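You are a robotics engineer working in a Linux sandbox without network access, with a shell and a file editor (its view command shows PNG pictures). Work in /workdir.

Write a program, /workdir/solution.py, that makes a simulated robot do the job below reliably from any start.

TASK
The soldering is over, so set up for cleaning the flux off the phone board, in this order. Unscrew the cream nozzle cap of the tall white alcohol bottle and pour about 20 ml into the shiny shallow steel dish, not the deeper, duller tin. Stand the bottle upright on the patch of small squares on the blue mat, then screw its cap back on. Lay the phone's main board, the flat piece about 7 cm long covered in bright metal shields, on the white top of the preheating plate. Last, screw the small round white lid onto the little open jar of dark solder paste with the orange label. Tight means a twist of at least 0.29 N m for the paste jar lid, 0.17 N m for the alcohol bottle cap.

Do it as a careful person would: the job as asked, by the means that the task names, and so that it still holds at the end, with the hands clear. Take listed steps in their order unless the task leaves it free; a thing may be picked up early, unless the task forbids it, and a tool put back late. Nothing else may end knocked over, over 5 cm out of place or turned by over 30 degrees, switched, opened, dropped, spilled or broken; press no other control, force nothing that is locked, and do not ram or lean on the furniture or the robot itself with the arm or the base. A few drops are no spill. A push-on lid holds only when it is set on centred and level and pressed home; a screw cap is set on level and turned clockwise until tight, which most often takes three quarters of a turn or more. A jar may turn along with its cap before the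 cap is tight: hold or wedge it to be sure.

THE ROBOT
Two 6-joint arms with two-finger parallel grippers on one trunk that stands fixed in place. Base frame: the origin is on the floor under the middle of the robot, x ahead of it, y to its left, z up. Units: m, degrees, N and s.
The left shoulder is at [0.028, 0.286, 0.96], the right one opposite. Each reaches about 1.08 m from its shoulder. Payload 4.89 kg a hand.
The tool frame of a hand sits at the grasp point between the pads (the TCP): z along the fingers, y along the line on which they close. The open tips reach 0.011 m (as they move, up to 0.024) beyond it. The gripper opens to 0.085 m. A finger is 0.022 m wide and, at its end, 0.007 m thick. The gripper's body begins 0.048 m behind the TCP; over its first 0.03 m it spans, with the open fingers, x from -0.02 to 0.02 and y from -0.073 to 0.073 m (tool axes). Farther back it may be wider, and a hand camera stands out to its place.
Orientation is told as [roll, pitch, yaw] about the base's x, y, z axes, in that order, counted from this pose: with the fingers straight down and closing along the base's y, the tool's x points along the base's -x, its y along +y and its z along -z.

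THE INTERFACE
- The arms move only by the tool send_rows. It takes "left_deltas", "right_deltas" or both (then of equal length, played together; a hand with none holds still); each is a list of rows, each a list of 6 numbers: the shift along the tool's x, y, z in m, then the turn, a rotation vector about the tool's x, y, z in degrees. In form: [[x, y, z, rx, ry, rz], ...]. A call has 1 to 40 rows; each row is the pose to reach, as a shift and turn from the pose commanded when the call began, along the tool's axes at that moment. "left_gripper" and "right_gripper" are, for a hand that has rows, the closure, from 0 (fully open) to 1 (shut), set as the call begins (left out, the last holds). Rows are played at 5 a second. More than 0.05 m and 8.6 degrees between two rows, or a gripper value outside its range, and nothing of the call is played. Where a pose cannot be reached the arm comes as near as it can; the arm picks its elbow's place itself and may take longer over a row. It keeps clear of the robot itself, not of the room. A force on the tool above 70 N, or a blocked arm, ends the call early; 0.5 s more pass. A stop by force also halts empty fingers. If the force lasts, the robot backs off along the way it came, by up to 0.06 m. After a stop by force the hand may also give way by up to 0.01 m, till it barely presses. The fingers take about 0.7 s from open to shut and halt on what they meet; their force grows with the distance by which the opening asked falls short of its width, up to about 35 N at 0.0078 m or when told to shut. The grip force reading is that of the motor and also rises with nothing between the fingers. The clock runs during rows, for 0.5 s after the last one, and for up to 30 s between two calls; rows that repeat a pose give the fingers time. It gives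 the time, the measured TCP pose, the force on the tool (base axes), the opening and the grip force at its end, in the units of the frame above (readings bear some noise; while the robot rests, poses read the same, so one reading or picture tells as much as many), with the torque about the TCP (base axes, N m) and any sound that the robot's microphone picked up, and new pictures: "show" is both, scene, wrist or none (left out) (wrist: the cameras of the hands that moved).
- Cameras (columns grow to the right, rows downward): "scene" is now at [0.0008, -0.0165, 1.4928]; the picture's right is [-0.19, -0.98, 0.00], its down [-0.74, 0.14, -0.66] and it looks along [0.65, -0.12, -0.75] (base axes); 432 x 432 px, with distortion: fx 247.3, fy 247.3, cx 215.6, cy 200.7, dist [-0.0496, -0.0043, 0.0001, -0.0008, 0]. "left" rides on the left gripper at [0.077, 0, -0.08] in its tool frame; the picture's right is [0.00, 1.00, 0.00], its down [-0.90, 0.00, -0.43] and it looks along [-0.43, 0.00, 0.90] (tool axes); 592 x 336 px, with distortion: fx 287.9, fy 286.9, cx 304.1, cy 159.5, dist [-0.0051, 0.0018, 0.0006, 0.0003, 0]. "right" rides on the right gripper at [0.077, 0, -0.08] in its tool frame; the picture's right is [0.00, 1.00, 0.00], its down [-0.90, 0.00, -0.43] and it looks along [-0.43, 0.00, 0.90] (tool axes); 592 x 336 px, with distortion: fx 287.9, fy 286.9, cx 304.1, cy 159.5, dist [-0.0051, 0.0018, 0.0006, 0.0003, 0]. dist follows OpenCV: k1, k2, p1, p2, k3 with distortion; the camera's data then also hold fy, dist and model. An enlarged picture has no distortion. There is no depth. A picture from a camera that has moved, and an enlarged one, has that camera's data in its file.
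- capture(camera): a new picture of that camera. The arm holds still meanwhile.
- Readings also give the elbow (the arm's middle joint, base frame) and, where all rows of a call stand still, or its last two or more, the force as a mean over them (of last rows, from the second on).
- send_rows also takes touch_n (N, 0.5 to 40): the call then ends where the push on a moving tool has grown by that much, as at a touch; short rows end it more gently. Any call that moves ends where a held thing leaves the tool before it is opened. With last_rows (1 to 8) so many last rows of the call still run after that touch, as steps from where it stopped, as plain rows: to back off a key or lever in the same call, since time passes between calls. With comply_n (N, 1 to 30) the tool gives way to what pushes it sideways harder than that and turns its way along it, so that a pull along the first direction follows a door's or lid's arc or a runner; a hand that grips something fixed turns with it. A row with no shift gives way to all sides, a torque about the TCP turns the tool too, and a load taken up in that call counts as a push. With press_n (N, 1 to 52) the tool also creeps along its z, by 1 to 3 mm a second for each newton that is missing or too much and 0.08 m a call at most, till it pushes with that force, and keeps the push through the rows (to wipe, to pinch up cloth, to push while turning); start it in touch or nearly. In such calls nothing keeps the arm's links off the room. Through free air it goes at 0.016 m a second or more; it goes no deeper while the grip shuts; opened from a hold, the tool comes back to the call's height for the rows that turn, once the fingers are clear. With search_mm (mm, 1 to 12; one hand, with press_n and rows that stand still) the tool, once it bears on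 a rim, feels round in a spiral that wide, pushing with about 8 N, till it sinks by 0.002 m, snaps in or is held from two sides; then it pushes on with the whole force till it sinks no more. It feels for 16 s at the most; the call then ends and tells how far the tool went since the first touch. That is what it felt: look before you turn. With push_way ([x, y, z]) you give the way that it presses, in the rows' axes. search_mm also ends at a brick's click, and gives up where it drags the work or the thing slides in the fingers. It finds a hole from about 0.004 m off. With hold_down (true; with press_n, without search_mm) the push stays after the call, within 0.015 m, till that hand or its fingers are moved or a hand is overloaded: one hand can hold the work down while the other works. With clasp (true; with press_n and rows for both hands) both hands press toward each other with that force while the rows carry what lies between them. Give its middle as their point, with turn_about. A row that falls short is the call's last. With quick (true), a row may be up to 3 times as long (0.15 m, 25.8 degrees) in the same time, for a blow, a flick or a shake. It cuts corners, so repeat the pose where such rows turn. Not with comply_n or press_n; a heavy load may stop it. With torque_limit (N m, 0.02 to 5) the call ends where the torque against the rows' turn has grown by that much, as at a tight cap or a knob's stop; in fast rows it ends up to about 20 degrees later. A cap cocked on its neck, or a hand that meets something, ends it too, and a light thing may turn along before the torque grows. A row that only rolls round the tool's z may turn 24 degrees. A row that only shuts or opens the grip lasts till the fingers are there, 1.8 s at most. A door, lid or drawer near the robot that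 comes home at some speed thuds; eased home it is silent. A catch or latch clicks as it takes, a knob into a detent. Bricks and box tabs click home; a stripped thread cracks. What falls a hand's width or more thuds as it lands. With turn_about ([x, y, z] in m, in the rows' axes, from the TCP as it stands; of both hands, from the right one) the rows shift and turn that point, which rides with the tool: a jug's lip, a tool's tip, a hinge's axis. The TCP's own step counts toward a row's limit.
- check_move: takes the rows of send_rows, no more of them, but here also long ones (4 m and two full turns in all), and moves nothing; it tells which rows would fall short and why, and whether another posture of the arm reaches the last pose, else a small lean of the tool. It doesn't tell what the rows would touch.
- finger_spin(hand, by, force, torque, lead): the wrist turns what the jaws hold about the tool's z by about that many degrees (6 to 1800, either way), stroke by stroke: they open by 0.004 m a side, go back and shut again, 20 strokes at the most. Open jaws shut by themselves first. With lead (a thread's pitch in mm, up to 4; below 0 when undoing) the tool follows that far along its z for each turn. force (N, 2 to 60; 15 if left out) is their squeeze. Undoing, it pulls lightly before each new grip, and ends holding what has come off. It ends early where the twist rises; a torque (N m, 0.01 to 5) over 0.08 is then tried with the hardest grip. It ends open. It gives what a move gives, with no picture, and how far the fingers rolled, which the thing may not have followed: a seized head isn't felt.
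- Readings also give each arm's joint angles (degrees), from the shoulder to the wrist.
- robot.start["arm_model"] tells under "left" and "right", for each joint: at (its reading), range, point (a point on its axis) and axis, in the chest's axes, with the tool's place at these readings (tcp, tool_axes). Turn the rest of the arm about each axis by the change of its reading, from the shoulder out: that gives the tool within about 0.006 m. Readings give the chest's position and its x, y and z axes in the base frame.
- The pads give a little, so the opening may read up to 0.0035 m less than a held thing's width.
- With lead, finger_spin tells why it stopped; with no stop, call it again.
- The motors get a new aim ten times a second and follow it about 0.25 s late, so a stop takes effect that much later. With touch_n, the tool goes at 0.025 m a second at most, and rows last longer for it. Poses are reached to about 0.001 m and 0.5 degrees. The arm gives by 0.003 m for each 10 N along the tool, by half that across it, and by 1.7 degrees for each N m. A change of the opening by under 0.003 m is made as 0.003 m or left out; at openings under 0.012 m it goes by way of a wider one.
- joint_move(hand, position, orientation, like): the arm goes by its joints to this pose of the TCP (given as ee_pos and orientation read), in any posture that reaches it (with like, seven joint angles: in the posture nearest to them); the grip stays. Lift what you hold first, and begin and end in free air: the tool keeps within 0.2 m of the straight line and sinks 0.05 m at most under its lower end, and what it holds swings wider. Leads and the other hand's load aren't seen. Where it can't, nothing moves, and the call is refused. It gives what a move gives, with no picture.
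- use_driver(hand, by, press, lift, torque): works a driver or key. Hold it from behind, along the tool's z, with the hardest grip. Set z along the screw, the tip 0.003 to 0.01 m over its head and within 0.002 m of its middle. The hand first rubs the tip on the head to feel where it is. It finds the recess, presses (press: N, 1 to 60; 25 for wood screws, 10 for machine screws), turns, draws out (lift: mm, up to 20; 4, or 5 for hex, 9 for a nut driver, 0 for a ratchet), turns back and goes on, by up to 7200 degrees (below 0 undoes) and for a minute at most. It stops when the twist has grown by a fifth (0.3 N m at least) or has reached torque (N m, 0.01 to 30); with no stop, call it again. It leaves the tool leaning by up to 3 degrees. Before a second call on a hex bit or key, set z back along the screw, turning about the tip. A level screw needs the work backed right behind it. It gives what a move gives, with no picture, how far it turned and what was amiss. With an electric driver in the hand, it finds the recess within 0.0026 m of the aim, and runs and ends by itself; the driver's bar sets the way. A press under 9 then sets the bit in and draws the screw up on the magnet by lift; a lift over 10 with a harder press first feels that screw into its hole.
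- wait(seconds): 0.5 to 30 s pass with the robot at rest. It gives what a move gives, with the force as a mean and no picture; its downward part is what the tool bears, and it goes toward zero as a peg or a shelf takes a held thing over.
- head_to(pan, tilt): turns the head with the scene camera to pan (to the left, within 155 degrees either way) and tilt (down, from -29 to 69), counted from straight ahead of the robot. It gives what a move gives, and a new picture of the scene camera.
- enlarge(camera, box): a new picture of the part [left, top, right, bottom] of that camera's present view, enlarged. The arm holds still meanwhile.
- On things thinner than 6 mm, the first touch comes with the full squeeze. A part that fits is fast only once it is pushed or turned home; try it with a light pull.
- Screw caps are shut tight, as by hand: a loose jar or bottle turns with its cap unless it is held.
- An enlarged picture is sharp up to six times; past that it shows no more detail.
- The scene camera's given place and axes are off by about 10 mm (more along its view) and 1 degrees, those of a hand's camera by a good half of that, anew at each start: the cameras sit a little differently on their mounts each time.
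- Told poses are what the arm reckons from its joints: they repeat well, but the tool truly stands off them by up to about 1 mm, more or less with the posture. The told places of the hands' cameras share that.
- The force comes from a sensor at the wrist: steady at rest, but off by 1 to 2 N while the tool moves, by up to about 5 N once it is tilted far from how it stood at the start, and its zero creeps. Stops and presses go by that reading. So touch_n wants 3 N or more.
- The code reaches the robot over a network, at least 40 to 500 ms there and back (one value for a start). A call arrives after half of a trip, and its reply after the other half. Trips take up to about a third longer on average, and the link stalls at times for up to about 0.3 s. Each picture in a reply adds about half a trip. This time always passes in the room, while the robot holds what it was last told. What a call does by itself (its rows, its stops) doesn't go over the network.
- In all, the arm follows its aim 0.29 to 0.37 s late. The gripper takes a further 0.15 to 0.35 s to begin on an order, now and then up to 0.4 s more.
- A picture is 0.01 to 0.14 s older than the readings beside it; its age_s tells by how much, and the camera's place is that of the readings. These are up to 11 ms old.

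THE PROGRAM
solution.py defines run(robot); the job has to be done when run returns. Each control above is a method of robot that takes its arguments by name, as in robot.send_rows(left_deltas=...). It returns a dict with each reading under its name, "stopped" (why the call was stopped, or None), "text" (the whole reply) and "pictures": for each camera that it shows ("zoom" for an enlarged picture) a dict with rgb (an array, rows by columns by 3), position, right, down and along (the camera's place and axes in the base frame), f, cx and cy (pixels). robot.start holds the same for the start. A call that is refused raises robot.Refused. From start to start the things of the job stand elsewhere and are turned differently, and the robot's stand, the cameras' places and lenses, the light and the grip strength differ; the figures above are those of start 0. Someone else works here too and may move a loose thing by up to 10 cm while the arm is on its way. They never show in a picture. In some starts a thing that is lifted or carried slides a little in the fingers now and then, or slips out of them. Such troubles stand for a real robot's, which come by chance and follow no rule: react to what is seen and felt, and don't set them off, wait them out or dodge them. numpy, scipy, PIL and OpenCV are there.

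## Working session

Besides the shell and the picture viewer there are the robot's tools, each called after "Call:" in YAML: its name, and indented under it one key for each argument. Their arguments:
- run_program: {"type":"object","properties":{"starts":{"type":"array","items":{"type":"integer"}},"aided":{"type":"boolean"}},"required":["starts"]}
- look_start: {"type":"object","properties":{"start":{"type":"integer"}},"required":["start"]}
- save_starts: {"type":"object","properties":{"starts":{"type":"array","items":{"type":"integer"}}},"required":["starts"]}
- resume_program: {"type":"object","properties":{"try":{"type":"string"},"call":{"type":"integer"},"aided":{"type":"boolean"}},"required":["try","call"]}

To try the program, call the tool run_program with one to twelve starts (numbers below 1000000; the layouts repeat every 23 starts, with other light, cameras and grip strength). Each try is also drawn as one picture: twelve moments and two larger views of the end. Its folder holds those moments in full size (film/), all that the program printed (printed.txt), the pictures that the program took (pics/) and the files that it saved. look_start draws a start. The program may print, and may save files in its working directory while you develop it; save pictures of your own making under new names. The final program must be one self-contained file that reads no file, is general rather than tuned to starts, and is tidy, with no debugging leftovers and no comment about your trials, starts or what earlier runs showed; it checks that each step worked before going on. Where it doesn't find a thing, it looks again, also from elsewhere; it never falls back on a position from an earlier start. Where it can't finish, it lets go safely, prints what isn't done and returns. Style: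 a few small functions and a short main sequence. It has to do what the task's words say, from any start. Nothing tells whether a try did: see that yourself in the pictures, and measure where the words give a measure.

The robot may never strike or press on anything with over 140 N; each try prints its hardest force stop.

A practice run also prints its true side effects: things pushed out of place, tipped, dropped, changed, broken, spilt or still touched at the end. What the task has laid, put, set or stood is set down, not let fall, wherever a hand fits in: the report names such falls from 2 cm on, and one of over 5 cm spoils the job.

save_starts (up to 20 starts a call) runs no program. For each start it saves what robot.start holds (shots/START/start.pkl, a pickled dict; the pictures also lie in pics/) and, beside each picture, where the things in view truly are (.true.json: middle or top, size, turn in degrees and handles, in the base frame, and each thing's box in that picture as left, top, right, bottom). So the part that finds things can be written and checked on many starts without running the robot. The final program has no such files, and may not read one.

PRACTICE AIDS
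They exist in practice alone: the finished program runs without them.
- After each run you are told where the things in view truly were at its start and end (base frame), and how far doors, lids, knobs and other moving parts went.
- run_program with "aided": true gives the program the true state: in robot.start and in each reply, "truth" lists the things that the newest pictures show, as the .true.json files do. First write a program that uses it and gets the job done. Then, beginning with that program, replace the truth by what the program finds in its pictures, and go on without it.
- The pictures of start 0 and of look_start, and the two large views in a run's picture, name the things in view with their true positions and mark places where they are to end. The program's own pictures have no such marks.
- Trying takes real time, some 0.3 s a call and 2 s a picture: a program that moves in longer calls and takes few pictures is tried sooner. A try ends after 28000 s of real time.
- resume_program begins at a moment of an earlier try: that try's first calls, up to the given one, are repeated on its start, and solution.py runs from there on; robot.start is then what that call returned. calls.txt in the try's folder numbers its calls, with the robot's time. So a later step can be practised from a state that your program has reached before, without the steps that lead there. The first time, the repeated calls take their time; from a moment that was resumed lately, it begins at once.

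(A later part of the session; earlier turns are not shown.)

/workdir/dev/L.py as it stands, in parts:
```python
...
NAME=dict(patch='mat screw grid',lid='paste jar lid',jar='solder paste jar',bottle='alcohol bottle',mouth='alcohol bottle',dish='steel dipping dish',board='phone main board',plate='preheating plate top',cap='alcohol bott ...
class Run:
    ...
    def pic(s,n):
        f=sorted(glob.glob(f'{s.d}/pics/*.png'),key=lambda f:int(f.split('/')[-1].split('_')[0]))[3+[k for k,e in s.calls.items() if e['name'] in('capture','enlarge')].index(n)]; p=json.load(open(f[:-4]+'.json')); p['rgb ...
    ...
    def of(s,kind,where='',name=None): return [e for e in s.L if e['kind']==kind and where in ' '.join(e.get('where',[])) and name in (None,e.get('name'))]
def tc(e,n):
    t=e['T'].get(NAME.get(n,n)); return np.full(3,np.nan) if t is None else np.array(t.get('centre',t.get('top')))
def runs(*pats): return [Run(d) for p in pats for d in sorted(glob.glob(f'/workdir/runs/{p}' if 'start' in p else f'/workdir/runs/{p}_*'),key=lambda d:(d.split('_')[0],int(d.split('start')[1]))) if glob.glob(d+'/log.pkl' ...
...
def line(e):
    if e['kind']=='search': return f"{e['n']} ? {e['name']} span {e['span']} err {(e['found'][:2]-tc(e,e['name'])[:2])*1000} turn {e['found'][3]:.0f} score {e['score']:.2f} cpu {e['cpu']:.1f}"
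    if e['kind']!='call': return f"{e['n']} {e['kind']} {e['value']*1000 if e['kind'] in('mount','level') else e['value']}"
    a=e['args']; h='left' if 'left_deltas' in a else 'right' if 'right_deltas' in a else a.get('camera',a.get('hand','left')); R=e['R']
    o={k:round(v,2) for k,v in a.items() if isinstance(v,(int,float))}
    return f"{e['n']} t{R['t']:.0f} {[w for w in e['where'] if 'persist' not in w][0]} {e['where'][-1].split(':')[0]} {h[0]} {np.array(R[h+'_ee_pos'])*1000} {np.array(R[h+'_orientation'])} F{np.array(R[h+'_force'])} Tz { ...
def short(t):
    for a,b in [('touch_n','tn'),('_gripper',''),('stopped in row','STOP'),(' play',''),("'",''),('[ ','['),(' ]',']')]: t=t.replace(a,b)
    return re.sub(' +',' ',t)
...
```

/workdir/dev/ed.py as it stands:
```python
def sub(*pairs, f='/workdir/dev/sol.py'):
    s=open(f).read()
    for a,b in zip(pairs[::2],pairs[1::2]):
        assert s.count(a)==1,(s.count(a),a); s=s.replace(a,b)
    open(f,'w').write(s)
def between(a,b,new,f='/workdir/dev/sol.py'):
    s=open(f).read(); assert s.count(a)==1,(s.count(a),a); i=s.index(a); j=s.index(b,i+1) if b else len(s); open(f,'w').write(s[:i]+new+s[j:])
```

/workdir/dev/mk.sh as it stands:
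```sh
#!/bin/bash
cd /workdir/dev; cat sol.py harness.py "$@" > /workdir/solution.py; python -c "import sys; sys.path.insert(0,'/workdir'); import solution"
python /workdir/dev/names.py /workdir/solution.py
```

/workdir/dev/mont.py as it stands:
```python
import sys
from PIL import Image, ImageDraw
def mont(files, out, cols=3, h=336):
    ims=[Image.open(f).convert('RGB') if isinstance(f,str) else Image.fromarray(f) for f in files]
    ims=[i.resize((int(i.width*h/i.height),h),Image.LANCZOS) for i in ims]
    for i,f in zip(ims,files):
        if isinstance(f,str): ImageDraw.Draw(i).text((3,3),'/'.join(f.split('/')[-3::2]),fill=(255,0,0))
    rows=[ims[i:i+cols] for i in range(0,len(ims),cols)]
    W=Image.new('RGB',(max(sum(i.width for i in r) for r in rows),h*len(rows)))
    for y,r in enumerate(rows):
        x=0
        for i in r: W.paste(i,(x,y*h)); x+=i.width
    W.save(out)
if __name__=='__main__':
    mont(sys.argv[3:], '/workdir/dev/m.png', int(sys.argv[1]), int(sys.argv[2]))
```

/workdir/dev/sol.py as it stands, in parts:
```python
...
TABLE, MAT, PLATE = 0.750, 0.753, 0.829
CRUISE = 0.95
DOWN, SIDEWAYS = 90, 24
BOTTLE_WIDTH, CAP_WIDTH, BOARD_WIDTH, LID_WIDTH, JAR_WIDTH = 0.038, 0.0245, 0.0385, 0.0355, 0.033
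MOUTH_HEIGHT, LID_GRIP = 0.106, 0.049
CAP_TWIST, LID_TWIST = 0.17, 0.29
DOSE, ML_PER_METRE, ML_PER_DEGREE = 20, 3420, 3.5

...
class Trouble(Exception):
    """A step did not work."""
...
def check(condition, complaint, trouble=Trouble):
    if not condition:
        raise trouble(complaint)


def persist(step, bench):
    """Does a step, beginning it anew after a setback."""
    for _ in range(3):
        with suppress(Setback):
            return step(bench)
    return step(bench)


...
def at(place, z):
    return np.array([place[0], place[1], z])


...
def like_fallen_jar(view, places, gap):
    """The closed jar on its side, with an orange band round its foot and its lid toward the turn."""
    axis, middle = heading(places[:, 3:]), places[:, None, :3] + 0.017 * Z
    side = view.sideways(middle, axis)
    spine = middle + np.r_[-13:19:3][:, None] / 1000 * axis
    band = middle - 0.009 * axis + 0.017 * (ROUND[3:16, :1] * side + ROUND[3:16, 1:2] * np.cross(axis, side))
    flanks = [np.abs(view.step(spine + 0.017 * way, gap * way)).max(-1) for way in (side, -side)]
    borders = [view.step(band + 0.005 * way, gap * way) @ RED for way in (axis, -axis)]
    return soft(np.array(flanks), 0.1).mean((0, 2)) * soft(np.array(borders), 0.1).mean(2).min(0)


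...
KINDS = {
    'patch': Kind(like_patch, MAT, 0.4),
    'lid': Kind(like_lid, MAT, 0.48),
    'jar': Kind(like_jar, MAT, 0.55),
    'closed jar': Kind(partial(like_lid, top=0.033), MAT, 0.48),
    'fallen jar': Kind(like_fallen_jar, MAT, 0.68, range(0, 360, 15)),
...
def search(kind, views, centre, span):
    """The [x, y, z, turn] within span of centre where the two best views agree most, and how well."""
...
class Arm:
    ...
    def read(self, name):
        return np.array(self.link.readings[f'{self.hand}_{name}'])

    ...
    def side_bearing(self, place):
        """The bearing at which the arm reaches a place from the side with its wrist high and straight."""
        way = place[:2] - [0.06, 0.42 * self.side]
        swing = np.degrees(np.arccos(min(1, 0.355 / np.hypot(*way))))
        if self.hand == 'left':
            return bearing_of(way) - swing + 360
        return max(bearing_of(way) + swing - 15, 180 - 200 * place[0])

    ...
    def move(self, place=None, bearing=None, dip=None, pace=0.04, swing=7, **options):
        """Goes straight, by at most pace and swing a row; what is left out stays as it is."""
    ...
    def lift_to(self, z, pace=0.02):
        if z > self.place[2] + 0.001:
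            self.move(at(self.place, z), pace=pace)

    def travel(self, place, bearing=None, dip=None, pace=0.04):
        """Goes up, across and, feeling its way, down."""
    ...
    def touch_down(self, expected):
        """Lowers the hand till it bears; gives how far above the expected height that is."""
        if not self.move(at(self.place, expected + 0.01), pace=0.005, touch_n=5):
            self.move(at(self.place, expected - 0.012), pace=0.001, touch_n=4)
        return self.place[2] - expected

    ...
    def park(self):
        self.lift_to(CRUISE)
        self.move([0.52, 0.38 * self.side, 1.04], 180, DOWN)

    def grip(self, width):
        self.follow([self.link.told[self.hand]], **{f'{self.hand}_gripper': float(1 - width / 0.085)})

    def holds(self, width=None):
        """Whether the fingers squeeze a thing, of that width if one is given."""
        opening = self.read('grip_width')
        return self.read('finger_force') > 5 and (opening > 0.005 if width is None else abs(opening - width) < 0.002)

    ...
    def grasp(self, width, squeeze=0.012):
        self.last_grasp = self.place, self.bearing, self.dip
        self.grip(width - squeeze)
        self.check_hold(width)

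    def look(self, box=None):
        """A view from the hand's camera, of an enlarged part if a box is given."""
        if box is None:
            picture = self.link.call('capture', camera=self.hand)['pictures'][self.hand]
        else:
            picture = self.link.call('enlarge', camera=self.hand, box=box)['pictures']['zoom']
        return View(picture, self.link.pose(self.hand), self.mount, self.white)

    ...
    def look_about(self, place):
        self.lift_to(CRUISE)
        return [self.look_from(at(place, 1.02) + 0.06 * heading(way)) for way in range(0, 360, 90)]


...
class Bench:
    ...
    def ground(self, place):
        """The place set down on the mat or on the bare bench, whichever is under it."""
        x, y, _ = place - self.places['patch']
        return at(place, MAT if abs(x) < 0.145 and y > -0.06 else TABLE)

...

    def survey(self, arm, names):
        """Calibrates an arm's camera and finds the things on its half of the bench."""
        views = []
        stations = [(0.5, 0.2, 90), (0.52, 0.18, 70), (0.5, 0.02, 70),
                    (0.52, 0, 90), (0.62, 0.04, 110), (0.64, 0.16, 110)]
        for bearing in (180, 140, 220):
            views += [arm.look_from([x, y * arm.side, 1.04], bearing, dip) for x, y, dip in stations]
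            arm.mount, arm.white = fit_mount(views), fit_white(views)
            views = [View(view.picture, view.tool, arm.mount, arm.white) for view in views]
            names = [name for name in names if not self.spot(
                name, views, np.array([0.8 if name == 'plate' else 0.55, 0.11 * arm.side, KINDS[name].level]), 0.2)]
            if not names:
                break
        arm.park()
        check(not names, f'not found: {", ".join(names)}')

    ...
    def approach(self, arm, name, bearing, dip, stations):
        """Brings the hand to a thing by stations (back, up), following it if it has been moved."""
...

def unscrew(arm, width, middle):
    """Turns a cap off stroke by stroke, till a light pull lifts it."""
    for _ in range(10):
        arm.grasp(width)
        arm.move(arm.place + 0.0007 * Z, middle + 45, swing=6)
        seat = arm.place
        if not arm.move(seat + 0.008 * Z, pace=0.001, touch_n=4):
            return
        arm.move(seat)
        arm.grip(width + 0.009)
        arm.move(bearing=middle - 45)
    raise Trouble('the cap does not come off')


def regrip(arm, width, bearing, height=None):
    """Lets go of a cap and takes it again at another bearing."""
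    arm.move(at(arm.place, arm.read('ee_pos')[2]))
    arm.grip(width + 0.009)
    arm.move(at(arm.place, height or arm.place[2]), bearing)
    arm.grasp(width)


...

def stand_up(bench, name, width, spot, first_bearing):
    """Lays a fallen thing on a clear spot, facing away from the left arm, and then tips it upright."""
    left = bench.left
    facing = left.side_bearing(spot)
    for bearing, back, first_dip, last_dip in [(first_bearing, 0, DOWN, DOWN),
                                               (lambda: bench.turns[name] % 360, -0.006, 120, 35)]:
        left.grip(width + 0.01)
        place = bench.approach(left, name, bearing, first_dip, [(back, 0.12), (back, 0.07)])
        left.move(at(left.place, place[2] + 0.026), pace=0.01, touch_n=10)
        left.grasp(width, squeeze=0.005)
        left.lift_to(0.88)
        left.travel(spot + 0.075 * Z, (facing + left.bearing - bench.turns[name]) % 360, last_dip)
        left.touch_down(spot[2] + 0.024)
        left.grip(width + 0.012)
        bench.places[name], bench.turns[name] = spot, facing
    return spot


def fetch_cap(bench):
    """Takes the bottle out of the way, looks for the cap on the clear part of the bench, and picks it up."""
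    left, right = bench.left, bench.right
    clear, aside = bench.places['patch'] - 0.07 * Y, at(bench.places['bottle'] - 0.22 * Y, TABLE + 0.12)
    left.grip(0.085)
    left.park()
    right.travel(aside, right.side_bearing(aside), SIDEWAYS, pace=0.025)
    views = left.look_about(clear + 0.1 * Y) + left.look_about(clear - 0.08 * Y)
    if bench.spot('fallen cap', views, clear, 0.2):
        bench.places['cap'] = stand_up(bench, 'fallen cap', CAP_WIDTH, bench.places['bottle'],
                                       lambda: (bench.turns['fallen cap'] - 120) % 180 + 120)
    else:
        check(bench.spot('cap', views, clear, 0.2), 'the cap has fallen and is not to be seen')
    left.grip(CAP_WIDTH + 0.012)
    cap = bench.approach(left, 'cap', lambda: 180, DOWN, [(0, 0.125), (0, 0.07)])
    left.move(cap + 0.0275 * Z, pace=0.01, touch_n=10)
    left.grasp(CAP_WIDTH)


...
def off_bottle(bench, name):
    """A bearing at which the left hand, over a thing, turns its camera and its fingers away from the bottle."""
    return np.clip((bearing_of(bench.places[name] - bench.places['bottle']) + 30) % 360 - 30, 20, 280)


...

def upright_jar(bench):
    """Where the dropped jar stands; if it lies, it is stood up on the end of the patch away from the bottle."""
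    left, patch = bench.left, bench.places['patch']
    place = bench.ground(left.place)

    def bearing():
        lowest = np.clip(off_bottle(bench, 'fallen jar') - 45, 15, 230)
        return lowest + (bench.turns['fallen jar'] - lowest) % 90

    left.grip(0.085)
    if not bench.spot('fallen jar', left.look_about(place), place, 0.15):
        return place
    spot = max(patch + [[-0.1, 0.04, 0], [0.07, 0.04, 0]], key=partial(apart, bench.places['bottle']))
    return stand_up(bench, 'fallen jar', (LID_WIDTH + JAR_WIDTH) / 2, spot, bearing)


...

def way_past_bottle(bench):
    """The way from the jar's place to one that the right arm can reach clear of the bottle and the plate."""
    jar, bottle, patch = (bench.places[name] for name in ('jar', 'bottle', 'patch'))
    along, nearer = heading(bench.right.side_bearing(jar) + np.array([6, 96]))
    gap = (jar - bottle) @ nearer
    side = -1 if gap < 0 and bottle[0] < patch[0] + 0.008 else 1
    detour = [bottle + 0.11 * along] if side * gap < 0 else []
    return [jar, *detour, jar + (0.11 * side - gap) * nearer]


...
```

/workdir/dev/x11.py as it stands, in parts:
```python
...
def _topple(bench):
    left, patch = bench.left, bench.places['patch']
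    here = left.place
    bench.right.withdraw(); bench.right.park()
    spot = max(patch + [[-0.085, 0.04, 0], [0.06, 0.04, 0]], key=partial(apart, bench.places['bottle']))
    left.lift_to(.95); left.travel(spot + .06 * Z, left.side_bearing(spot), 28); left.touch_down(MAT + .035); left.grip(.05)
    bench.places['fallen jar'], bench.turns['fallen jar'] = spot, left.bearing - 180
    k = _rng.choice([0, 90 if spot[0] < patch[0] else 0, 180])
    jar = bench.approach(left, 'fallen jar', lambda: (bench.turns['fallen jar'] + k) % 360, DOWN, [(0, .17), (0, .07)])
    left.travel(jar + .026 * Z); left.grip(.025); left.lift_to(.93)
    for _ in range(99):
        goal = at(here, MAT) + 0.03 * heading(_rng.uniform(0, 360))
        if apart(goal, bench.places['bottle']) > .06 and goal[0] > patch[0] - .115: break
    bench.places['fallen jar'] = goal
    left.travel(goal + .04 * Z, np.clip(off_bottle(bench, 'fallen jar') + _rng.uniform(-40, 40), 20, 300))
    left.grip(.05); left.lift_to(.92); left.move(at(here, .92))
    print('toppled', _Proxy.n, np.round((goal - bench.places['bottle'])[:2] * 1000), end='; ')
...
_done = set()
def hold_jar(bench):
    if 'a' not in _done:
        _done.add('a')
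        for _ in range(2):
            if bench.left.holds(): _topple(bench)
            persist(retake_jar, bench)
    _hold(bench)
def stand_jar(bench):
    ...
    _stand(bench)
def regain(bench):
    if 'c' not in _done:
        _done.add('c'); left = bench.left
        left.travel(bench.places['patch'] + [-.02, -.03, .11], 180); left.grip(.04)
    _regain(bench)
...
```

```bash
cd /workdir/dev; cat > t22.py <<'E'
from L import *
for r in runs(*sys.argv[1:]):
    es=[e for e in r.of('call','unscrew_cap') if any(w.startswith('unscrew:') for w in e['where'])]
    if not es: continue
    p0=np.array(r.calls[es[0]['n']-1]['R']['left_ee_pos']); q0=np.array(es[0]['R']['right_ee_pos']); o0=np.array(es[0]['R']['right_orientation'])
    turn=[e for e in es if 'left_deltas' in e['args'] and abs(e['args']['left_deltas'][0][5])>40]
    F=[np.hypot(*e['R']['left_force'][:2]) for e in turn if e['R']['left_finger_force']>5]
    fr=[e for e in turn if e['R']['left_finger_force']<5][-1]['R']
    print(short(f"{r.id[:3]} {r.id[9:]} {(p0[:2]*1000).astype(int)} F {np.array(F).round().astype(int)} L {(fr['left_ee_pos']-p0)[:2]*1000} {np.hypot(*fr['left_orientation'][:2]):.1f} R {(fr['right_ee_pos']-q0)[:2]*1000} {np.linalg.norm(fr['right_orientation']-o0):.1f}"))
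E
python t22.py 038 044; python - <<'E'
from L import *
r=runs('044_start156')[0]
for n in range(85,101):
    e=r.calls[n]; R=e['R']; a=e['args']; d=a.get('left_deltas',a.get('right_deltas',([0]*6,0)))
    print(short(f"{n} {'L' if 'left_deltas' in a else 'R'} {np.array(d[0])*[1e3,1e3,1e3,1,1,1]} L {np.array(R['left_ee_pos'])*1000} F{np.array(R['left_force'])} T{R['left_torque']} R {np.array(R['right_ee_pos'])*1000} F{np.array(R['right_force'])} {[x[:90] for x in e['extra']]}"))
E
```

```text
038 142 [617 -45] F [1 0 1] L [0.2 0.5] 0.0 R [-0.2 -0.1] 0.2
038 147 [537 71] F [1 3 3 3] L [-0.7 -0.7] 0.3 R [0.6 0.5] 0.3
038 148 [379 -72] F [1 3 7 6 1] L [-0.5 -0.5] 0.4 R [0.2 0.] 0.3
038 149 [497 -178] F [1 4 6 5] L [1.4 -0.2] 0.6 R [-1. -0.6] 0.2
038 150 [450 -66] F [0 0 1 0] L [0. 0.6] 0.4 R [-0.2 0.3] 0.1
038 151 [527 -61] F [2 3 4 6] L [0.6 -1.5] 0.7 R [-0.5 0.3] 0.7
038 153 [576 -14] F [1 1 1] L [0.5 -0.2] 0.5 R [0.1 -0.8] 0.1
038 154 [538 14] F [1 3 2] L [1.2 -0.1] 0.6 R [0.5 -0.3] 0.1
038 155 [421 -52] F [1 2 0 3] L [-0.5 -0.2] 0.2 R [0.2 -0.1] 0.6
038 156 [406 -158] F [4 4 4] L [0.9 0.4] 0.3 R [0.4 0.2] 0.4
038 158 [495 68] F [0 0 1 0] L [0.6 -0.1] 0.4 R [-0.3 0.5] 0.8
038 159 [519 -133] F [1 2 3 3] L [-0.4 -0.4] 0.4 R [0.2 0.] 0.1
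044 138 [466 -113] F [3 3 4 5] L [-1.1 0.6] 0.7 R [0.4 0.4] 0.3
044 139 [499 -96] F [0 1 3 3] L [0.6 -0.5] 0.2 R [-0.5 0.] 0.2
044 140 [454 -32] F [1 3 3] L [1. -0.4] 0.1 R [-0.7 -0.1] 0.1
044 142 [618 -45] F [1 1 2 1] L [0.6 -0.2] 0.4 R [-0.2 0.3] 0.4
044 144 [530 85] F [0 2 4 4] L [1. -0.3] 0.8 R [-0.7 0.5] 0.3
044 148 [380 -70] F [1 1 3 3] L [-0.8 -0.4] 0.1 R [0.8 -0.4] 0.2
044 151 [526 -62] F [0 3 3] L [1.3 -0.7] 0.2 R [-0.3 -0.5] 0.8
044 152 [382 -79] F [2 2 1] L [-0.1 -0.2] 0.2 R [0.9 -0.9] 0.2
044 153 [578 -14] F [1 4 7 6] L [1. 0.5] 1.3 R [-0.2 0.4] 0.9
044 156 [406 -158] F [6 9 6 9 10 22] L [2. 0.8] 1.2 R [-1.5 -0.3] 0.6
85 L [-1.2 0.4 2.7 0.1 -0. 0.] L [406.1 -158.5 872.9] F[-9.1 1.4 3.1] T[0.01, 0.2, -0.03] R [408.3 -166.9 806.1] F[9.3 0.5 1.] ["left joints allow a turn about the tools z of: [180.0, -160.0]"]
86 L [0. 0. 0. 0. 0. 0.] L [403.7 -158.2 872.4] F[-0.1 -0.1 0.2] T[0.02, -0.01, -0.01] R [406. -166.1 806.2] F[0.5 2. 1.2] ["left joints allow a turn about the tools z of: [180.0, -160.0]"]
87 L [0. 0. 0. -1.3 -0. 89.8] L [409.6 -158.1 872.2] F[-0.3 -0.4 0.2] T[0.04, -0.03, -0.02] R [406.1 -166.1 806.2] F[0.5 2. 1.2] ["left joints allow a turn about the tools z of: [90.0, -250.0]"]
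88 L [0. 0. 0. 0. 0. 0.] L [408.9 -157.7 872.4] F[-2.4 1.4 0.2] T[0.04, 0.03, -0.01] R [406.9 -166.6 806.1] F[3. 0.2 0.5] ["left joints allow a turn about the tools z of: [90.0, -250.0]"]
89 L [ 0. 0. -0.7 1.3 0. -90.] L [405.6 -158.5 872.3] F[-9.7 2. 0.3] T[0.0, 0.2, -0.02] R [408.6 -166.8 806.5] F[10.4 0.2 0.2] ["left joints allow a turn about the tools z of: [180.0, -160.0]"]
90 L [0.1 -0. -8. 0. 0. 0.] L [407.1 -158.6 875.3] F[-2.9 -0.1 0.3] T[-0.03, 0.03, 0.0] R [409.1 -166.8 807.] F[3.1 1.8 -0.1] ["left joints allow a turn about the tools z of: [180.0, -160.0]", STOP 6 (left hand): the force on the tool changed by as much as was asked; the c]
91 R [-0.6 -3.1 1.2 -0.1 -0.1 -0.2] L [406.3 -158.8 874.4] F[-8.2 1.1 1.] T[0.06, 0.26, -0.05] R [407.8 -167.2 806.1] F[9.6 -0.1 0.8] ["right joints allow a turn about the tools z of: [130.0, -210.0]"]
92 L [0.3 0. 1.8 0. -0. -0.] L [406.4 -158.9 874.] F[-8.7 0.8 2.1] T[0.01, 0.22, -0.04] R [407.9 -167.3 806.1] F[9.4 0.5 1.] ["left joints allow a turn about the tools z of: [180.0, -160.0]"]
93 L [0. 0. 0. 0. 0. 0.] L [404.6 -158.5 873.7] F[0. 0.1 0.2] T[-0.02, 0.01, 0.0] R [404.8 -166.6 806.] F[0.5 1.5 1.4] ["left joints allow a turn about the tools z of: [180.0, -160.0]"]
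94 L [0. 0. 0. -2. -0. 89.7] L [408.8 -158. 873.5] F[-0.1 -0.1 0.] T[0.0, -0.01, -0.01] R [404.9 -166.6 806.] F[0.7 1.4 0.9] ["left joints allow a turn about the tools z of: [90.0, -250.0]"]
95 L [0. 0. 0. 0. 0. 0.] L [408.5 -157.7 873.5] F[-2.6 2.5 0.8] T[0.01, 0.2, -0.02] R [406.1 -167.4 806.1] F[4. -0.2 0.8] ["left joints allow a turn about the tools z of: [90.0, -250.0]"]
96 L [ 0. 0. -0.7 2. 0. -90.] L [401.4 -158.4 873.9] F[-21.6 1.3 4.3] T[0.09, 0.53, -0.52] R [411.4 -167.9 806.7] F[22. 0.1 0.6] ["left joints allow a turn about the tools z of: [180.0, -160.0]"]
97 L [0.2 0. -8. 0. 0. 0.] L [401.3 -158.3 874.1] F[-0.4 -0.1 -0.8] T[0.02, 0.06, -0.12] R [411.3 -167.7 806.8] F[1.3 1.5 0.5] ["left joints allow a turn about the tools z of: [180.0, -160.0]", STOP 5 (left hand): the force on the tool changed by as much as was asked; the c]
98 R [0. -5.1 2.4 -1. -0.4 -1.1] L [398.4 -157.7 874.1] F[-9.4 2.6 0.7] T[0.12, 0.04, -0.24] R [408.7 -167.3 806.6] F[10.6 -0.7 1.] ["right joints allow a turn about the tools z of: [130.0, -210.0]"]
99 L [-4.5 3.3 -0.3 -0.4 -0. -0.] L [400.6 -158. 874.2] F[-17.8 2.2 3.3] T[0.02, 0.26, -0.29] R [410.6 -167.8 806.7] F[17.6 -0.8 0.8] ["left joints allow a turn about the tools z of: [180.0, -160.0]"]
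100 R [0. 0. 0. 0. 0. 0.] L [400.7 -158. 874.2] F[-17.8 2.1 3.2] T[0.02, 0.27, -0.3] R [410.7 -167.7 806.7] F[18.2 -0.9 0.8] []
```

```bash
cd /workdir/dev; cat > t23.py <<'E'
from L import *
for r in runs(*sys.argv[2:]):
    print(r.id); nm=sys.argv[1]; out=[]
    for e in r.L:
        w=[x.split(':')[0] for x in e.get('where',[])]
        if not (('fetch_cap' in w) if nm=='cap' else ('retake_jar' in w)): continue
        if e['kind']=='search':
            t=e['T'].get(NAME[nm],{}); out.append(short(f"?{e['n']} {e['name'][:2]} {e['score']:.2f} {((e['found'][:2]-tc(e,nm)[:2])*1000).round()} tilt{t.get('tilt')}").replace('. ',' ').replace('.]',']'))
        elif e['kind']=='call' and (e.get('stopped') or 'grasp' in w):
            R=e['R']; out.append(f"{e['n']}{'G' if 'grasp' in w else 'STOP'} z{R['left_ee_pos'][2]*1000:.0f} b{(R['left_orientation'][2]+180):.0f} w{R['left_grip_width']*1000:.1f}/{R['left_finger_force']:.0f}")
    print(' | '.join(out[:int(__import__('os').environ.get('N',14))]))
E
python t23.py cap 044_start138 044_start140 044_start144 044_start148 044_start139 044_start142 044_start153; N=24 python t23.py jar 044_start139 044_start142 044_start152
```

```text
044_start138
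?120 fa 0.60 [ 3 -12] tilt0 | ?124 fa 0.73 [-0 -8] tilt0 | ?126 fa 0.92 [-1 0] tilt0 | 129G z779 b261 w24.5/20 | 134STOP z776 b69 w24.5/20 | ?141 fa 0.81 [1 2] tilt0 | ?143 fa 0.53 [-1 -2] tilt0 | 146G z776 b243 w23.9/17 | 151STOP z774 b249 w23.9/17 | ?158 ca 0.54 [-2 -10] tilt111 | ?158 ca 0.54 [-2 -10] tilt111 | ?171 ca 0.65 [-3 -10] tilt111 | ?173 ca 0.20 [-7 -3] tilt111 | ?177 ca 0.50 [-2 -11] tilt111
044_start140
?113 fa 0.60 [-2 -9] tilt0 | ?117 fa 0.72 [-1 -11] tilt0 | ?119 fa 0.91 [-1 -1] tilt0 | 122G z780 b257 w24.1/20 | 127STOP z774 b77 w24.1/19 | ?134 fa 0.80 [1 1] tilt0 | ?136 fa 0.60 [1 -1] tilt0 | 139G z776 b261 w24.5/23 | 144STOP z773 b258 w24.5/23 | ?151 ca 0.60 [-0 -11] tilt111 | ?153 ca 0.27 [-2 -11] tilt111 | ?157 ca 0.59 [-0 -12] tilt111 | ?157 ca 0.59 [ 0 -11] tilt111 | ?170 ca 0.71 [-2 -11] tilt111
044_start144
?120 fa 0.65 [-2 -7] tilt0 | ?124 fa 0.61 [ 3 -12] tilt0 | ?126 fa 0.89 [1 -3] tilt0 | 129G z778 b269 w24.9/17 | 134STOP z775 b93 w24.9/17 | ?141 fa 0.86 [-0 -0] tilt0 | ?143 fa 0.54 [1 5] tilt0 | 146G z776 b271 w24.4/17 | 151STOP z773 b272 w24.4/17 | ?158 ca 0.64 [-0 -9] tilt111 | ?160 ca 0.37 [ 0 -13] tilt111 | ?164 ca 0.57 [-0 -9] tilt111 | ?164 ca 0.57 [-0 -9] tilt111 | ?177 ca 0.70 [-2 -8] tilt111
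044_start148
?120 fa 0.65 [ 1 -11] tilt0 | ?124 fa 0.75 [1 -6] tilt0 | ?126 fa 0.95 [-0 1] tilt0 | 129G z779 b259 w24.8/22 | 134STOP z775 b71 w24.8/22 | ?141 fa 0.79 [0 1] tilt0 | ?143 fa 0.54 [-1 -1] tilt0 | 146G z777 b245 w24.5/19 | 151STOP z773 b250 w24.5/19 | ?158 ca 0.53 [-1 -10] tilt111 | ?158 ca 0.52 [-1 -10] tilt111 | ?171 ca 0.65 [-3 -9] tilt111 | ?173 ca 0.18 [-7 -4] tilt111 | ?177 ca 0.52 [-1 -10] tilt111
044_start139
?120 fa 0.56 [-2 -4] tilt0 | ?120 ca 0.99 [-0 -1] tilt0 | ?124 ca 0.87 [-0 -2] tilt0 | ?126 ca 0.83 [-1 -2] tilt0 | 129G z780 b180 w24.8/37
044_start142
?120 fa 0.93 [-8 9] tilt117 | ?124 fa 0.70 [-9 10] tilt117 | ?126 fa 0.53 [-9 10] tilt117 | 129G z778 b131 w24.4/13 | 134STOP z778 b80 w24.4/13 | ?141 fa 0.87 [2 12] tilt111 | ?143 fa 0.87 [2 11] tilt111 | 146G z776 b259 w24.4/13 | 151STOP z773 b259 w24.4/12 | ?158 ca 0.75 [0 -1] tilt0 | ?160 ca 0.75 [1 -1] tilt0 | 163G z777 b180 w24.4/32
044_start153
?120 fa 0.87 [5 11] tilt111 | ?124 fa 0.85 [5 9] tilt111 | ?126 fa 0.89 [5 11] tilt111 | 129G z775 b243 w24.8/18 | 134STOP z774 b262 w24.4/16 | ?141 fa 0.90 [2 13] tilt111 | ?143 fa 0.91 [2 12] tilt111 | 146G z776 b265 w24.0/18 | 151STOP z772 b262 w24.0/17 | ?158 ca 0.81 [1 1] tilt0 | ?160 ca 0.78 [1 0] tilt0 | 163G z777 b180 w24.4/36
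044_start139
?417 fa 0.92 [1 -0] tilt88 | ?421 fa 0.89 [1 -0] tilt88 | ?423 fa 0.85 [0 -0] tilt88 | 426G z779 b167 w33.2/17 | 431STOP z779 b106 w33.2/16 | ?438 fa 0.73 [1 -1] tilt88 | ?440 fa 0.46 [1 -1] tilt88 | ?444 fa 0.78 [1 -1] tilt88 | ?446 fa 0.46 [1 -2] tilt88 | ?450 fa 0.76 [1 -1] tilt88 | ?452 fa 0.47 [1 -1] tilt88 | ?456 fa 0.77 [1 -1] tilt88 | ?458 fa 0.47 [1 -2] tilt88 | ?462 fa 0.74 [1 -1] tilt88 | ?464 fa 0.48 [1 -2] tilt88
044_start142
?453 fa 0.92 [0 1] tilt88 | ?457 fa 0.87 [0 1] tilt88 | ?459 fa 0.78 [0 1] tilt88 | 462G z779 b38 w35.9/18 | 463STOP z860 b38 w29.2/0 | ?478 fa 0.37 [39 76] tilt0 | ?482 cl 0.73 [-0 -1] tilt0 | ?484 cl 0.79 [-1 -0] tilt0 | 488G z802 b20 w35.9/31 | ?534 fa 0.90 [-0 -1] tilt88 | ?538 fa 0.86 [-0 -1] tilt88 | ?540 fa 0.83 [-0 -1] tilt88 | 543G z779 b92 w32.9/10 | 548STOP z782 b100 w32.6/9 | ?555 fa 0.79 [-0 -0] tilt88 | ?557 fa 0.47 [-0 -1] tilt88 | ?561 fa 0.80 [-0 -0] tilt88 | ?563 fa 0.47 [-0 -1] tilt88 | ?567 fa 0.79 [-1 -0] tilt88 | ?569 fa 0.49 [-0 -1] tilt88 | 572G z780 b281 w35.9/18 | 577STOP z786 b280 w35.9/20 | ?584 cl 0.34 [-4 8] tilt88 | ?584 cl 0.52 [1 5] tilt88
044_start152
?409 fa 0.93 [0 2] tilt87 | ?413 fa 0.88 [0 1] tilt87 | ?415 fa 0.77 [0 1] tilt87 | 418G z784 b71 w33.3/12 | 423STOP z783 b289 w33.3/12 | ?430 fa 0.77 [0 -1] tilt88 | ?432 fa 0.58 [-0 -1] tilt88 | 435G z779 b289 w35.6/25
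```

```bash
cd /workdir/dev; python - <<'E'
from L import *
r=runs('044_start152')[0]
for n in range(435,440):
    e=r.calls[n]; print(short(line(e))[:110], e['R']['left_joint angles'], e['R']['left_elbow'], [x[:160] for x in e['extra'] if 'allow' not in x])
q=runs('044_start142')[0]
for n in range(570,583):
    e=q.calls[n]; print(short(line(e))[:130])
print(q.calls[569]['T'][NAME['jar']],q.calls[584]['T'][NAME['jar']],q.calls[584]['T'][NAME['lid']])
mont([q.pic(n)['rgb'] for n in (459,555,569,584)]+[r.pic(n)['rgb'] for n in (415,432)],'m.png',3,280)
E
ls *.py | tr '\n' ' '
```

```text
435 t742 hold_jar:1093 l [400.3 155.7 779.3] [-0.1 -29.9 109.] F[-0.1 -1.3 1.3] Tz 0.0 w35.6/25.3 {left: 0.66} [30.5, 26.4, 0.0, 116.2, 119.1, 109.0, 143.4] [0.2192, 0.318, 1.341] []
436 t744 hold_jar:1093 l [399.8 155.9 880.1] [-0.1 -29.9 109.] F[0.5 -1.5 -0.4] Tz 0.04 w35.6/24.6  [30.5, 15.8, 0.0, 111.8, 104.1, 109.0, 143.4] [0.1561, 0.3549, 1.3689] []
437 t748 hold_jar:1093 l [396.6 163. 880.6] [-0.2 55.4 109.2] F[-2.1 2.8 -1.1] Tz 0.08 w35.6/25.1  [-14.3, 5.6, 0.0, 159.0, 172.0, 35.0, 98.9] [0.1019, 0.4229, 1.383] []
438 t749 hold_jar:1093 l [396.3 162.5 866.4] [-0.1 55.3 109.4] F[-2.2 3. -0.6] Tz 0.07 w35.6/25.5 {tn: 10}  [-14.2, 10.7, 0.0, 159.5, 177.7, 35.0, 99.0] [0.138, 0.4329, 1.378] ["left hand out of reach, approached as far as the arm can: row 2 (row 2: the arm would meet the robot's body; short by 0.003 m and 0.0 degrees)"]
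439 t750 hold_jar:1093 l [396.3 162.5 866.4] [-0.1 55.3 109.3] F[-2.4 2.9 -0.5] Tz 0.08 w35.6/25.0 {seconds: 1 [-14.2, 10.7, 0.0, 159.5, 177.7, 35.0, 99.0] [0.138, 0.4329, 1.378] []
570 t1060 hold_jar:1094 l [670.9 157.6 823.1] [ 0.1 -29.9 100.9] F[-0.3 -2.1 -0.8] Tz -0.04 w43.7/0.0 
571 t1063 hold_jar:1094 l [671.4 157.5 779.4] [ 0.1 -29.9 100.9] F[-0.8 -2.3 -0.6] Tz -0.1 w43.7/0.0 {tn: 10} 
572 t1064 hold_jar:1094 l [671.4 157.5 779.5] [ 0. -29.8 100.9] F[-0.8 -2.4 -0.8] Tz -0.1 w35.9/18.4 {left: 0.66} 
573 t1066 hold_jar:1094 l [671.5 157.5 880.] [ 0.1 -29.8 100.9] F[-0.8 -2. -1.6] Tz -0.11 w35.9/20.1 
574 t1070 hold_jar:1094 l [669.3 166.2 880.6] [ 0.1 55.2 100.3] F[-2. 1.1 0.6] Tz 0.22 w35.9/20.1 
575 t1073 hold_jar:1094 l [669.4 165.6 827.7] [ 0.1 55.1 100.3] F[-1.8 1.2 1.1] Tz 0.23 w35.9/19.6 {tn: 10} 
576 t1075 hold_jar:1094 l [669.5 165.5 787.1] [ 0.1 55.1 100.2] F[-1.5 1.3 1.1] Tz 0.17 w35.9/19.6 {tn: 5} 
577 t1077 hold_jar:1094 l [669.4 165.9 785.9] [ 0.1 55.1 100.2] F[-2.1 0.9 1.8] Tz 0.17 w35.9/19.7 {tn: 4} STOP 5 (left
578 t1078 hold_jar:1094 r [520. -380.1 1040.1] [-0.2 0. 0.] F[-0.3 0.7 -0.8] Tz -0.01 w85.1/0.1 
579 t1079 hold_jar:1094 l [669.3 165.9 785.9] [ 0.1 55.1 100.2] F[-1.5 0.8 0.9] Tz 0.19 w45.9/0.1 {left: 0.46} 
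580 t1080 hold_jar:1094 l [669.3 165.9 785.9] [ 0.1 55.1 100.2] F[-1.4 0.7 0.9] Tz 0.17 w45.9/0.0 {left: 0.44} 
581 t1083 hold_jar:1094 l [669.2 165.4 942.6] [ 0.1 55. 100.3] F[-2. 1.2 0.8] Tz 0.22 w45.9/0.0 
582 t1091 hold_jar:1094 l [668.9 165. 943.] [ 0. 0.3 -154.5] F[-0.5 -0.5 -0.1] Tz -0.01 w45.9/0.1 
{'name': 'solder paste jar', 'centre': [0.67, 0.165, 0.77], 'size': [0.034, 0.034, 0.031], 'yaw': 13.0, 'tilt': 88, 'foot_top_z': [0.747, 0.794]} {'name': 'solder paste jar', 'centre': [0.675, 0.142, 0.77], 'size': [0.034, 0.034, 0.031], 'yaw': 13.0, 'tilt': 88, 'foot_top_z': [0.747, 0.794]} {'name': 'paste jar lid', 'centre': [0.672, 0.156, 0.771], 'size': [0.036, 0.035, 0.008], 'yaw': -173.0, 'tilt': 88, 'foot_top_z': [0.745, 0.796]}
L.py bd.py cj.py clr.py cp.py d1.py d2.py d3.py data.py det.py drops.py e1.py e2.py ed.py ends.py fc.py fc2.py fc3.py fc4.py fc5.py ft.py harness.py kin.py lg.py mont.py names.py p1.py p10.py p2.py p3.py p4.py p5.py p6.py p7.py p8.py p9.py pb.py plib.py po.py see.py sl.py sol.py sol_027.py sol_030.py sol_036.py sol_037.py sol_038.py sol_039.py t1.py t2.py t20.py t21.py t22.py t23.py t3.py t4.py t5.py t6.py t7.py t8.py t9.py truth.py tw.py u1.py vis.py x1.py x10.py x11.py x2.py x3.py x4.py x5.py x6.py x7.py x8.py x9.py 
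```

View /workdir/dev/m.png

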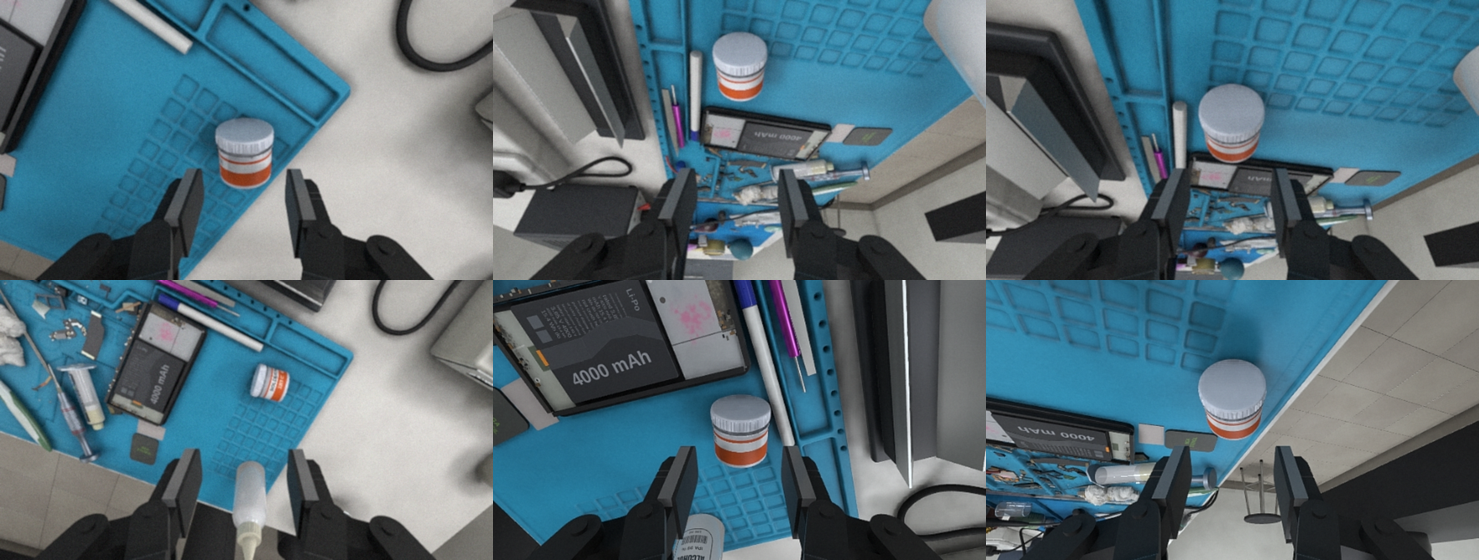

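```bash
cd /workdir/dev; cat > e3.py <<'E'
from ed import *
sub('np.r_[-13:19:3]','np.r_[-7:25:3]','band = middle - 0.009 * axis','band = middle - 0.003 * axis',
'"""The closed jar on its side, with an orange band round its foot and its lid toward the turn."""','"""The closed jar on its side, with its orange label at the place and its lid toward the turn."""',
'''    def survey(self''','''    def tell_apart(self, names, views, centre, span):
        """Which of the ways that a dropped thing may have landed fits the views best; notes its place."""
        best = max(names, key=lambda name: search(KINDS[name], views, centre, span)[1])
        check(self.spot(best, views, centre, span), f'the {names[0]} has fallen and is not to be seen')
        return best

    def survey(self''',
'DOSE, ML_PER','GIVE_PER_NEWTON = 0.0004\nDOSE, ML_PER')
between('def unscrew(','def regrip(','''def unscrew(arm, width, middle):
    """Turns a cap off stroke by stroke, till a light pull, free of sideways load, lifts it."""
    centre = arm.place
    for _ in range(10):
        arm.grasp(width)
        arm.move(arm.place + 0.0007 * Z, middle + 45, swing=6)
        seat = arm.place + GIVE_PER_NEWTON * at(arm.read('force'), 0)
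        arm.move(seat)
        if not arm.move(seat + 0.008 * Z, pace=0.001, touch_n=4):
            return
        arm.move(seat)
        arm.grip(width + 0.009)
        arm.move(at(centre, seat[2]), middle - 45)
    raise Trouble('the cap does not come off')


''')
between('def stand_up(','def regain(','''def stand_up(bench, name, width, spot, first_bearing):
    """Lays a fallen thing on a clear spot, facing away from the left arm, and then tips it upright."""
    left = bench.left
    facing = min(left.side_bearing(spot), 268)
    for bearing, back, first_dip, last_dip in [(first_bearing, 0, DOWN, DOWN),
                                               (lambda: bench.turns[name] % 360, -0.003, 108, 35)]:
        left.grip(1.75 * width)
        place = bench.approach(left, name, bearing, first_dip, [(back, 0.12), (back, 0.08)])
        left.move(at(left.place, place[2] + 0.026), pace=0.01, touch_n=10)
        left.grasp(width, squeeze=0.005)
        left.lift_to(0.88)
        left.travel(spot + 0.075 * Z, (facing + left.bearing - bench.turns[name]) % 360, last_dip)
        left.touch_down(spot[2] + 0.024)
        left.grip(width + 0.014)
        bench.places[name], bench.turns[name] = spot, facing
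    return spot


def fetch_cap(bench):
    """Takes the bottle out of the way, looks for the cap on the clear part of the bench, and picks it up."""
    left, right = bench.left, bench.right
    clear, aside = bench.places['patch'] - 0.07 * Y, at(bench.places['bottle'] - 0.22 * Y, TABLE + 0.12)
    left.grip(0.085)
    left.park()
    right.travel(aside, right.side_bearing(aside), SIDEWAYS, pace=0.025)
    views = left.look_about(clear + 0.1 * Y) + left.look_about(clear - 0.08 * Y)
    if bench.tell_apart(['cap', 'fallen cap'], views, clear, 0.2) == 'fallen cap':
        bench.places['cap'] = stand_up(bench, 'fallen cap', CAP_WIDTH, bench.places['bottle'],
                                       lambda: (bench.turns['fallen cap'] - 120) % 180 + 120)
    left.grip(CAP_WIDTH + 0.012)
    cap = bench.approach(left, 'cap', lambda: 180, DOWN, [(0, 0.125), (0, 0.07)])
    left.move(cap + 0.0275 * Z, pace=0.01, touch_n=10)
    left.grasp(CAP_WIDTH)


''')
between('def upright_jar(','def way_past_bottle(','''def stand_jar_up(bench):
    """Takes the fallen jar by its sides or its ends, and stands it on the end of the patch away from the bottle."""
    def bearing():
        lowest = np.clip(off_bottle(bench, 'fallen jar') - 45, 15, 230)
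        return lowest + (bench.turns['fallen jar'] - lowest) % 90

    ends = bench.places['patch'] + [[-0.1, 0.04, 0], [0.07, 0.04, 0]]
    spot = max(ends, key=partial(apart, bench.places['bottle']))
    bench.places['closed jar'] = stand_up(bench, 'fallen jar', JAR_WIDTH, spot, bearing)


def retake_jar(bench):
    """Picks the dropped jar up by its lid again and brings it back over its place."""
    left = bench.left
    below = bench.ground(left.place)
    left.grip(0.085)
    if bench.tell_apart(['closed jar', 'fallen jar'], left.look_about(below), below, 0.15) == 'fallen jar':
        stand_jar_up(bench)
    left.grip(LID_WIDTH + 0.012)
    jar = bench.approach(left, 'closed jar', lambda: off_bottle(bench, 'closed jar'), DOWN, [(0, 0.19), (0, 0.1)])
    left.travel(jar + LID_GRIP * Z)
    left.grasp(LID_WIDTH)
    left.lift_to(CRUISE)
    left.travel(at(bench.places['jar'], jar[2] + 0.095), off_bottle(bench, 'jar'), pace=0.02)


''')
E
python e3.py; N=40 python t23.py cap 044_start151; python - <<'E'
from L import *
r=runs('044_start151')[0]
es=r.of('search','stand_bottle','jar'); print([(e['n'],round(e['score'],2)) for e in es])
c=r.of('search','fetch_cap')
mont([r.pic(n)['rgb'] for n in (c[1]['n'],c[-1]['n'],es[0]['n'])]+[r.pic(n)['rgb'] for n,_ in es[-1]['views'][:3]],'m.png',3,250)
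E
```

```text
044_start151
?113 fa 0.56 [3 4] tilt1 | ?113 ca 0.75 [-1 -9] tilt1 | ?117 ca 0.51 [10 -5] tilt1 | ?117 ca 0.70 [16 1] tilt1 | ?120 ca 0.64 [12 -1] tilt1 | ?122 ca 0.55 [20 4] tilt1 | 125G z782 b180 w32.6/31
[(176, np.float64(0.0)), (176, np.float64(0.31)), (188, np.float64(0.41))]
```

View /workdir/dev/m.png

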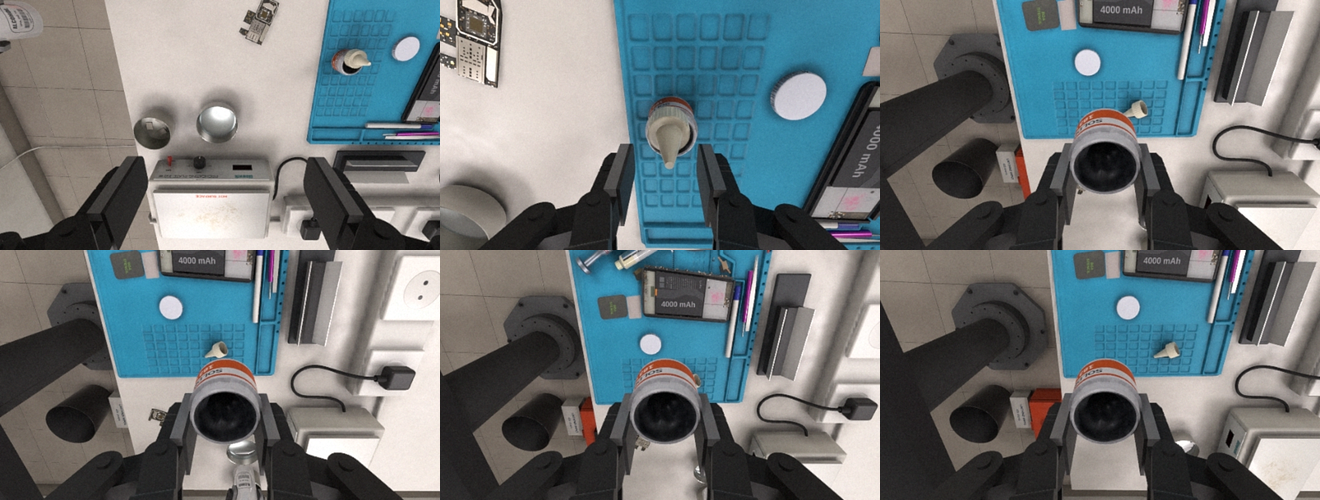

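```bash
cd /workdir/dev; cat > e4.py <<'E'
from ed import *
sub('''    def look(self, box=None):''','''    def pick(self, width, squeeze=0.012):
        """Grasps a thing that rests on the bench, and lets go again if its width is wrong."""
        try:
            self.grasp(width, squeeze)
        except Setback:
            self.grip(width + 0.02)
            raise

    def look(self, box=None):''',
'left.grasp(width, squeeze=0.005)','left.pick(width, squeeze=0.005)',
'''touch_n=10)
    left.grasp(CAP_WIDTH)''','''touch_n=10)
    left.pick(CAP_WIDTH)''',
'''    left.grasp(LID_WIDTH)
    left.lift_to(CRUISE)''','''    left.pick(LID_WIDTH)
    left.lift_to(CRUISE)''')
sub("left.travel(bench.places['patch'] + [-.02, -.03, .11], 180); left.grip(.04)","p = bench.places['patch']; left.travel(max(p + [[-.05, -.02, .08], [.05, -.02, .08]], key=partial(apart, bench.places['jar'])), _rng.uniform(100, 280), _rng.choice([90, 55, 50])); left.grip(.04)",
"left.travel(jar + .026 * Z); left.grip(.025)","left.grip(.06); left.travel(jar + .026 * Z); left.grip(.025)",
"    if 'a' not in _done:\n        _done.add('a')\n        for _ in range(2):\n            if bench.left.holds(): _topple(bench)\n            persist(retake_jar, bench)\n","    if 'a' not in _done and bench.left.holds(): _done.add('a'); _topple(bench)\n",f='x11.py')
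E
python e4.py; ./mk.sh x11.py
```

```text
undefined set() unused set()
```

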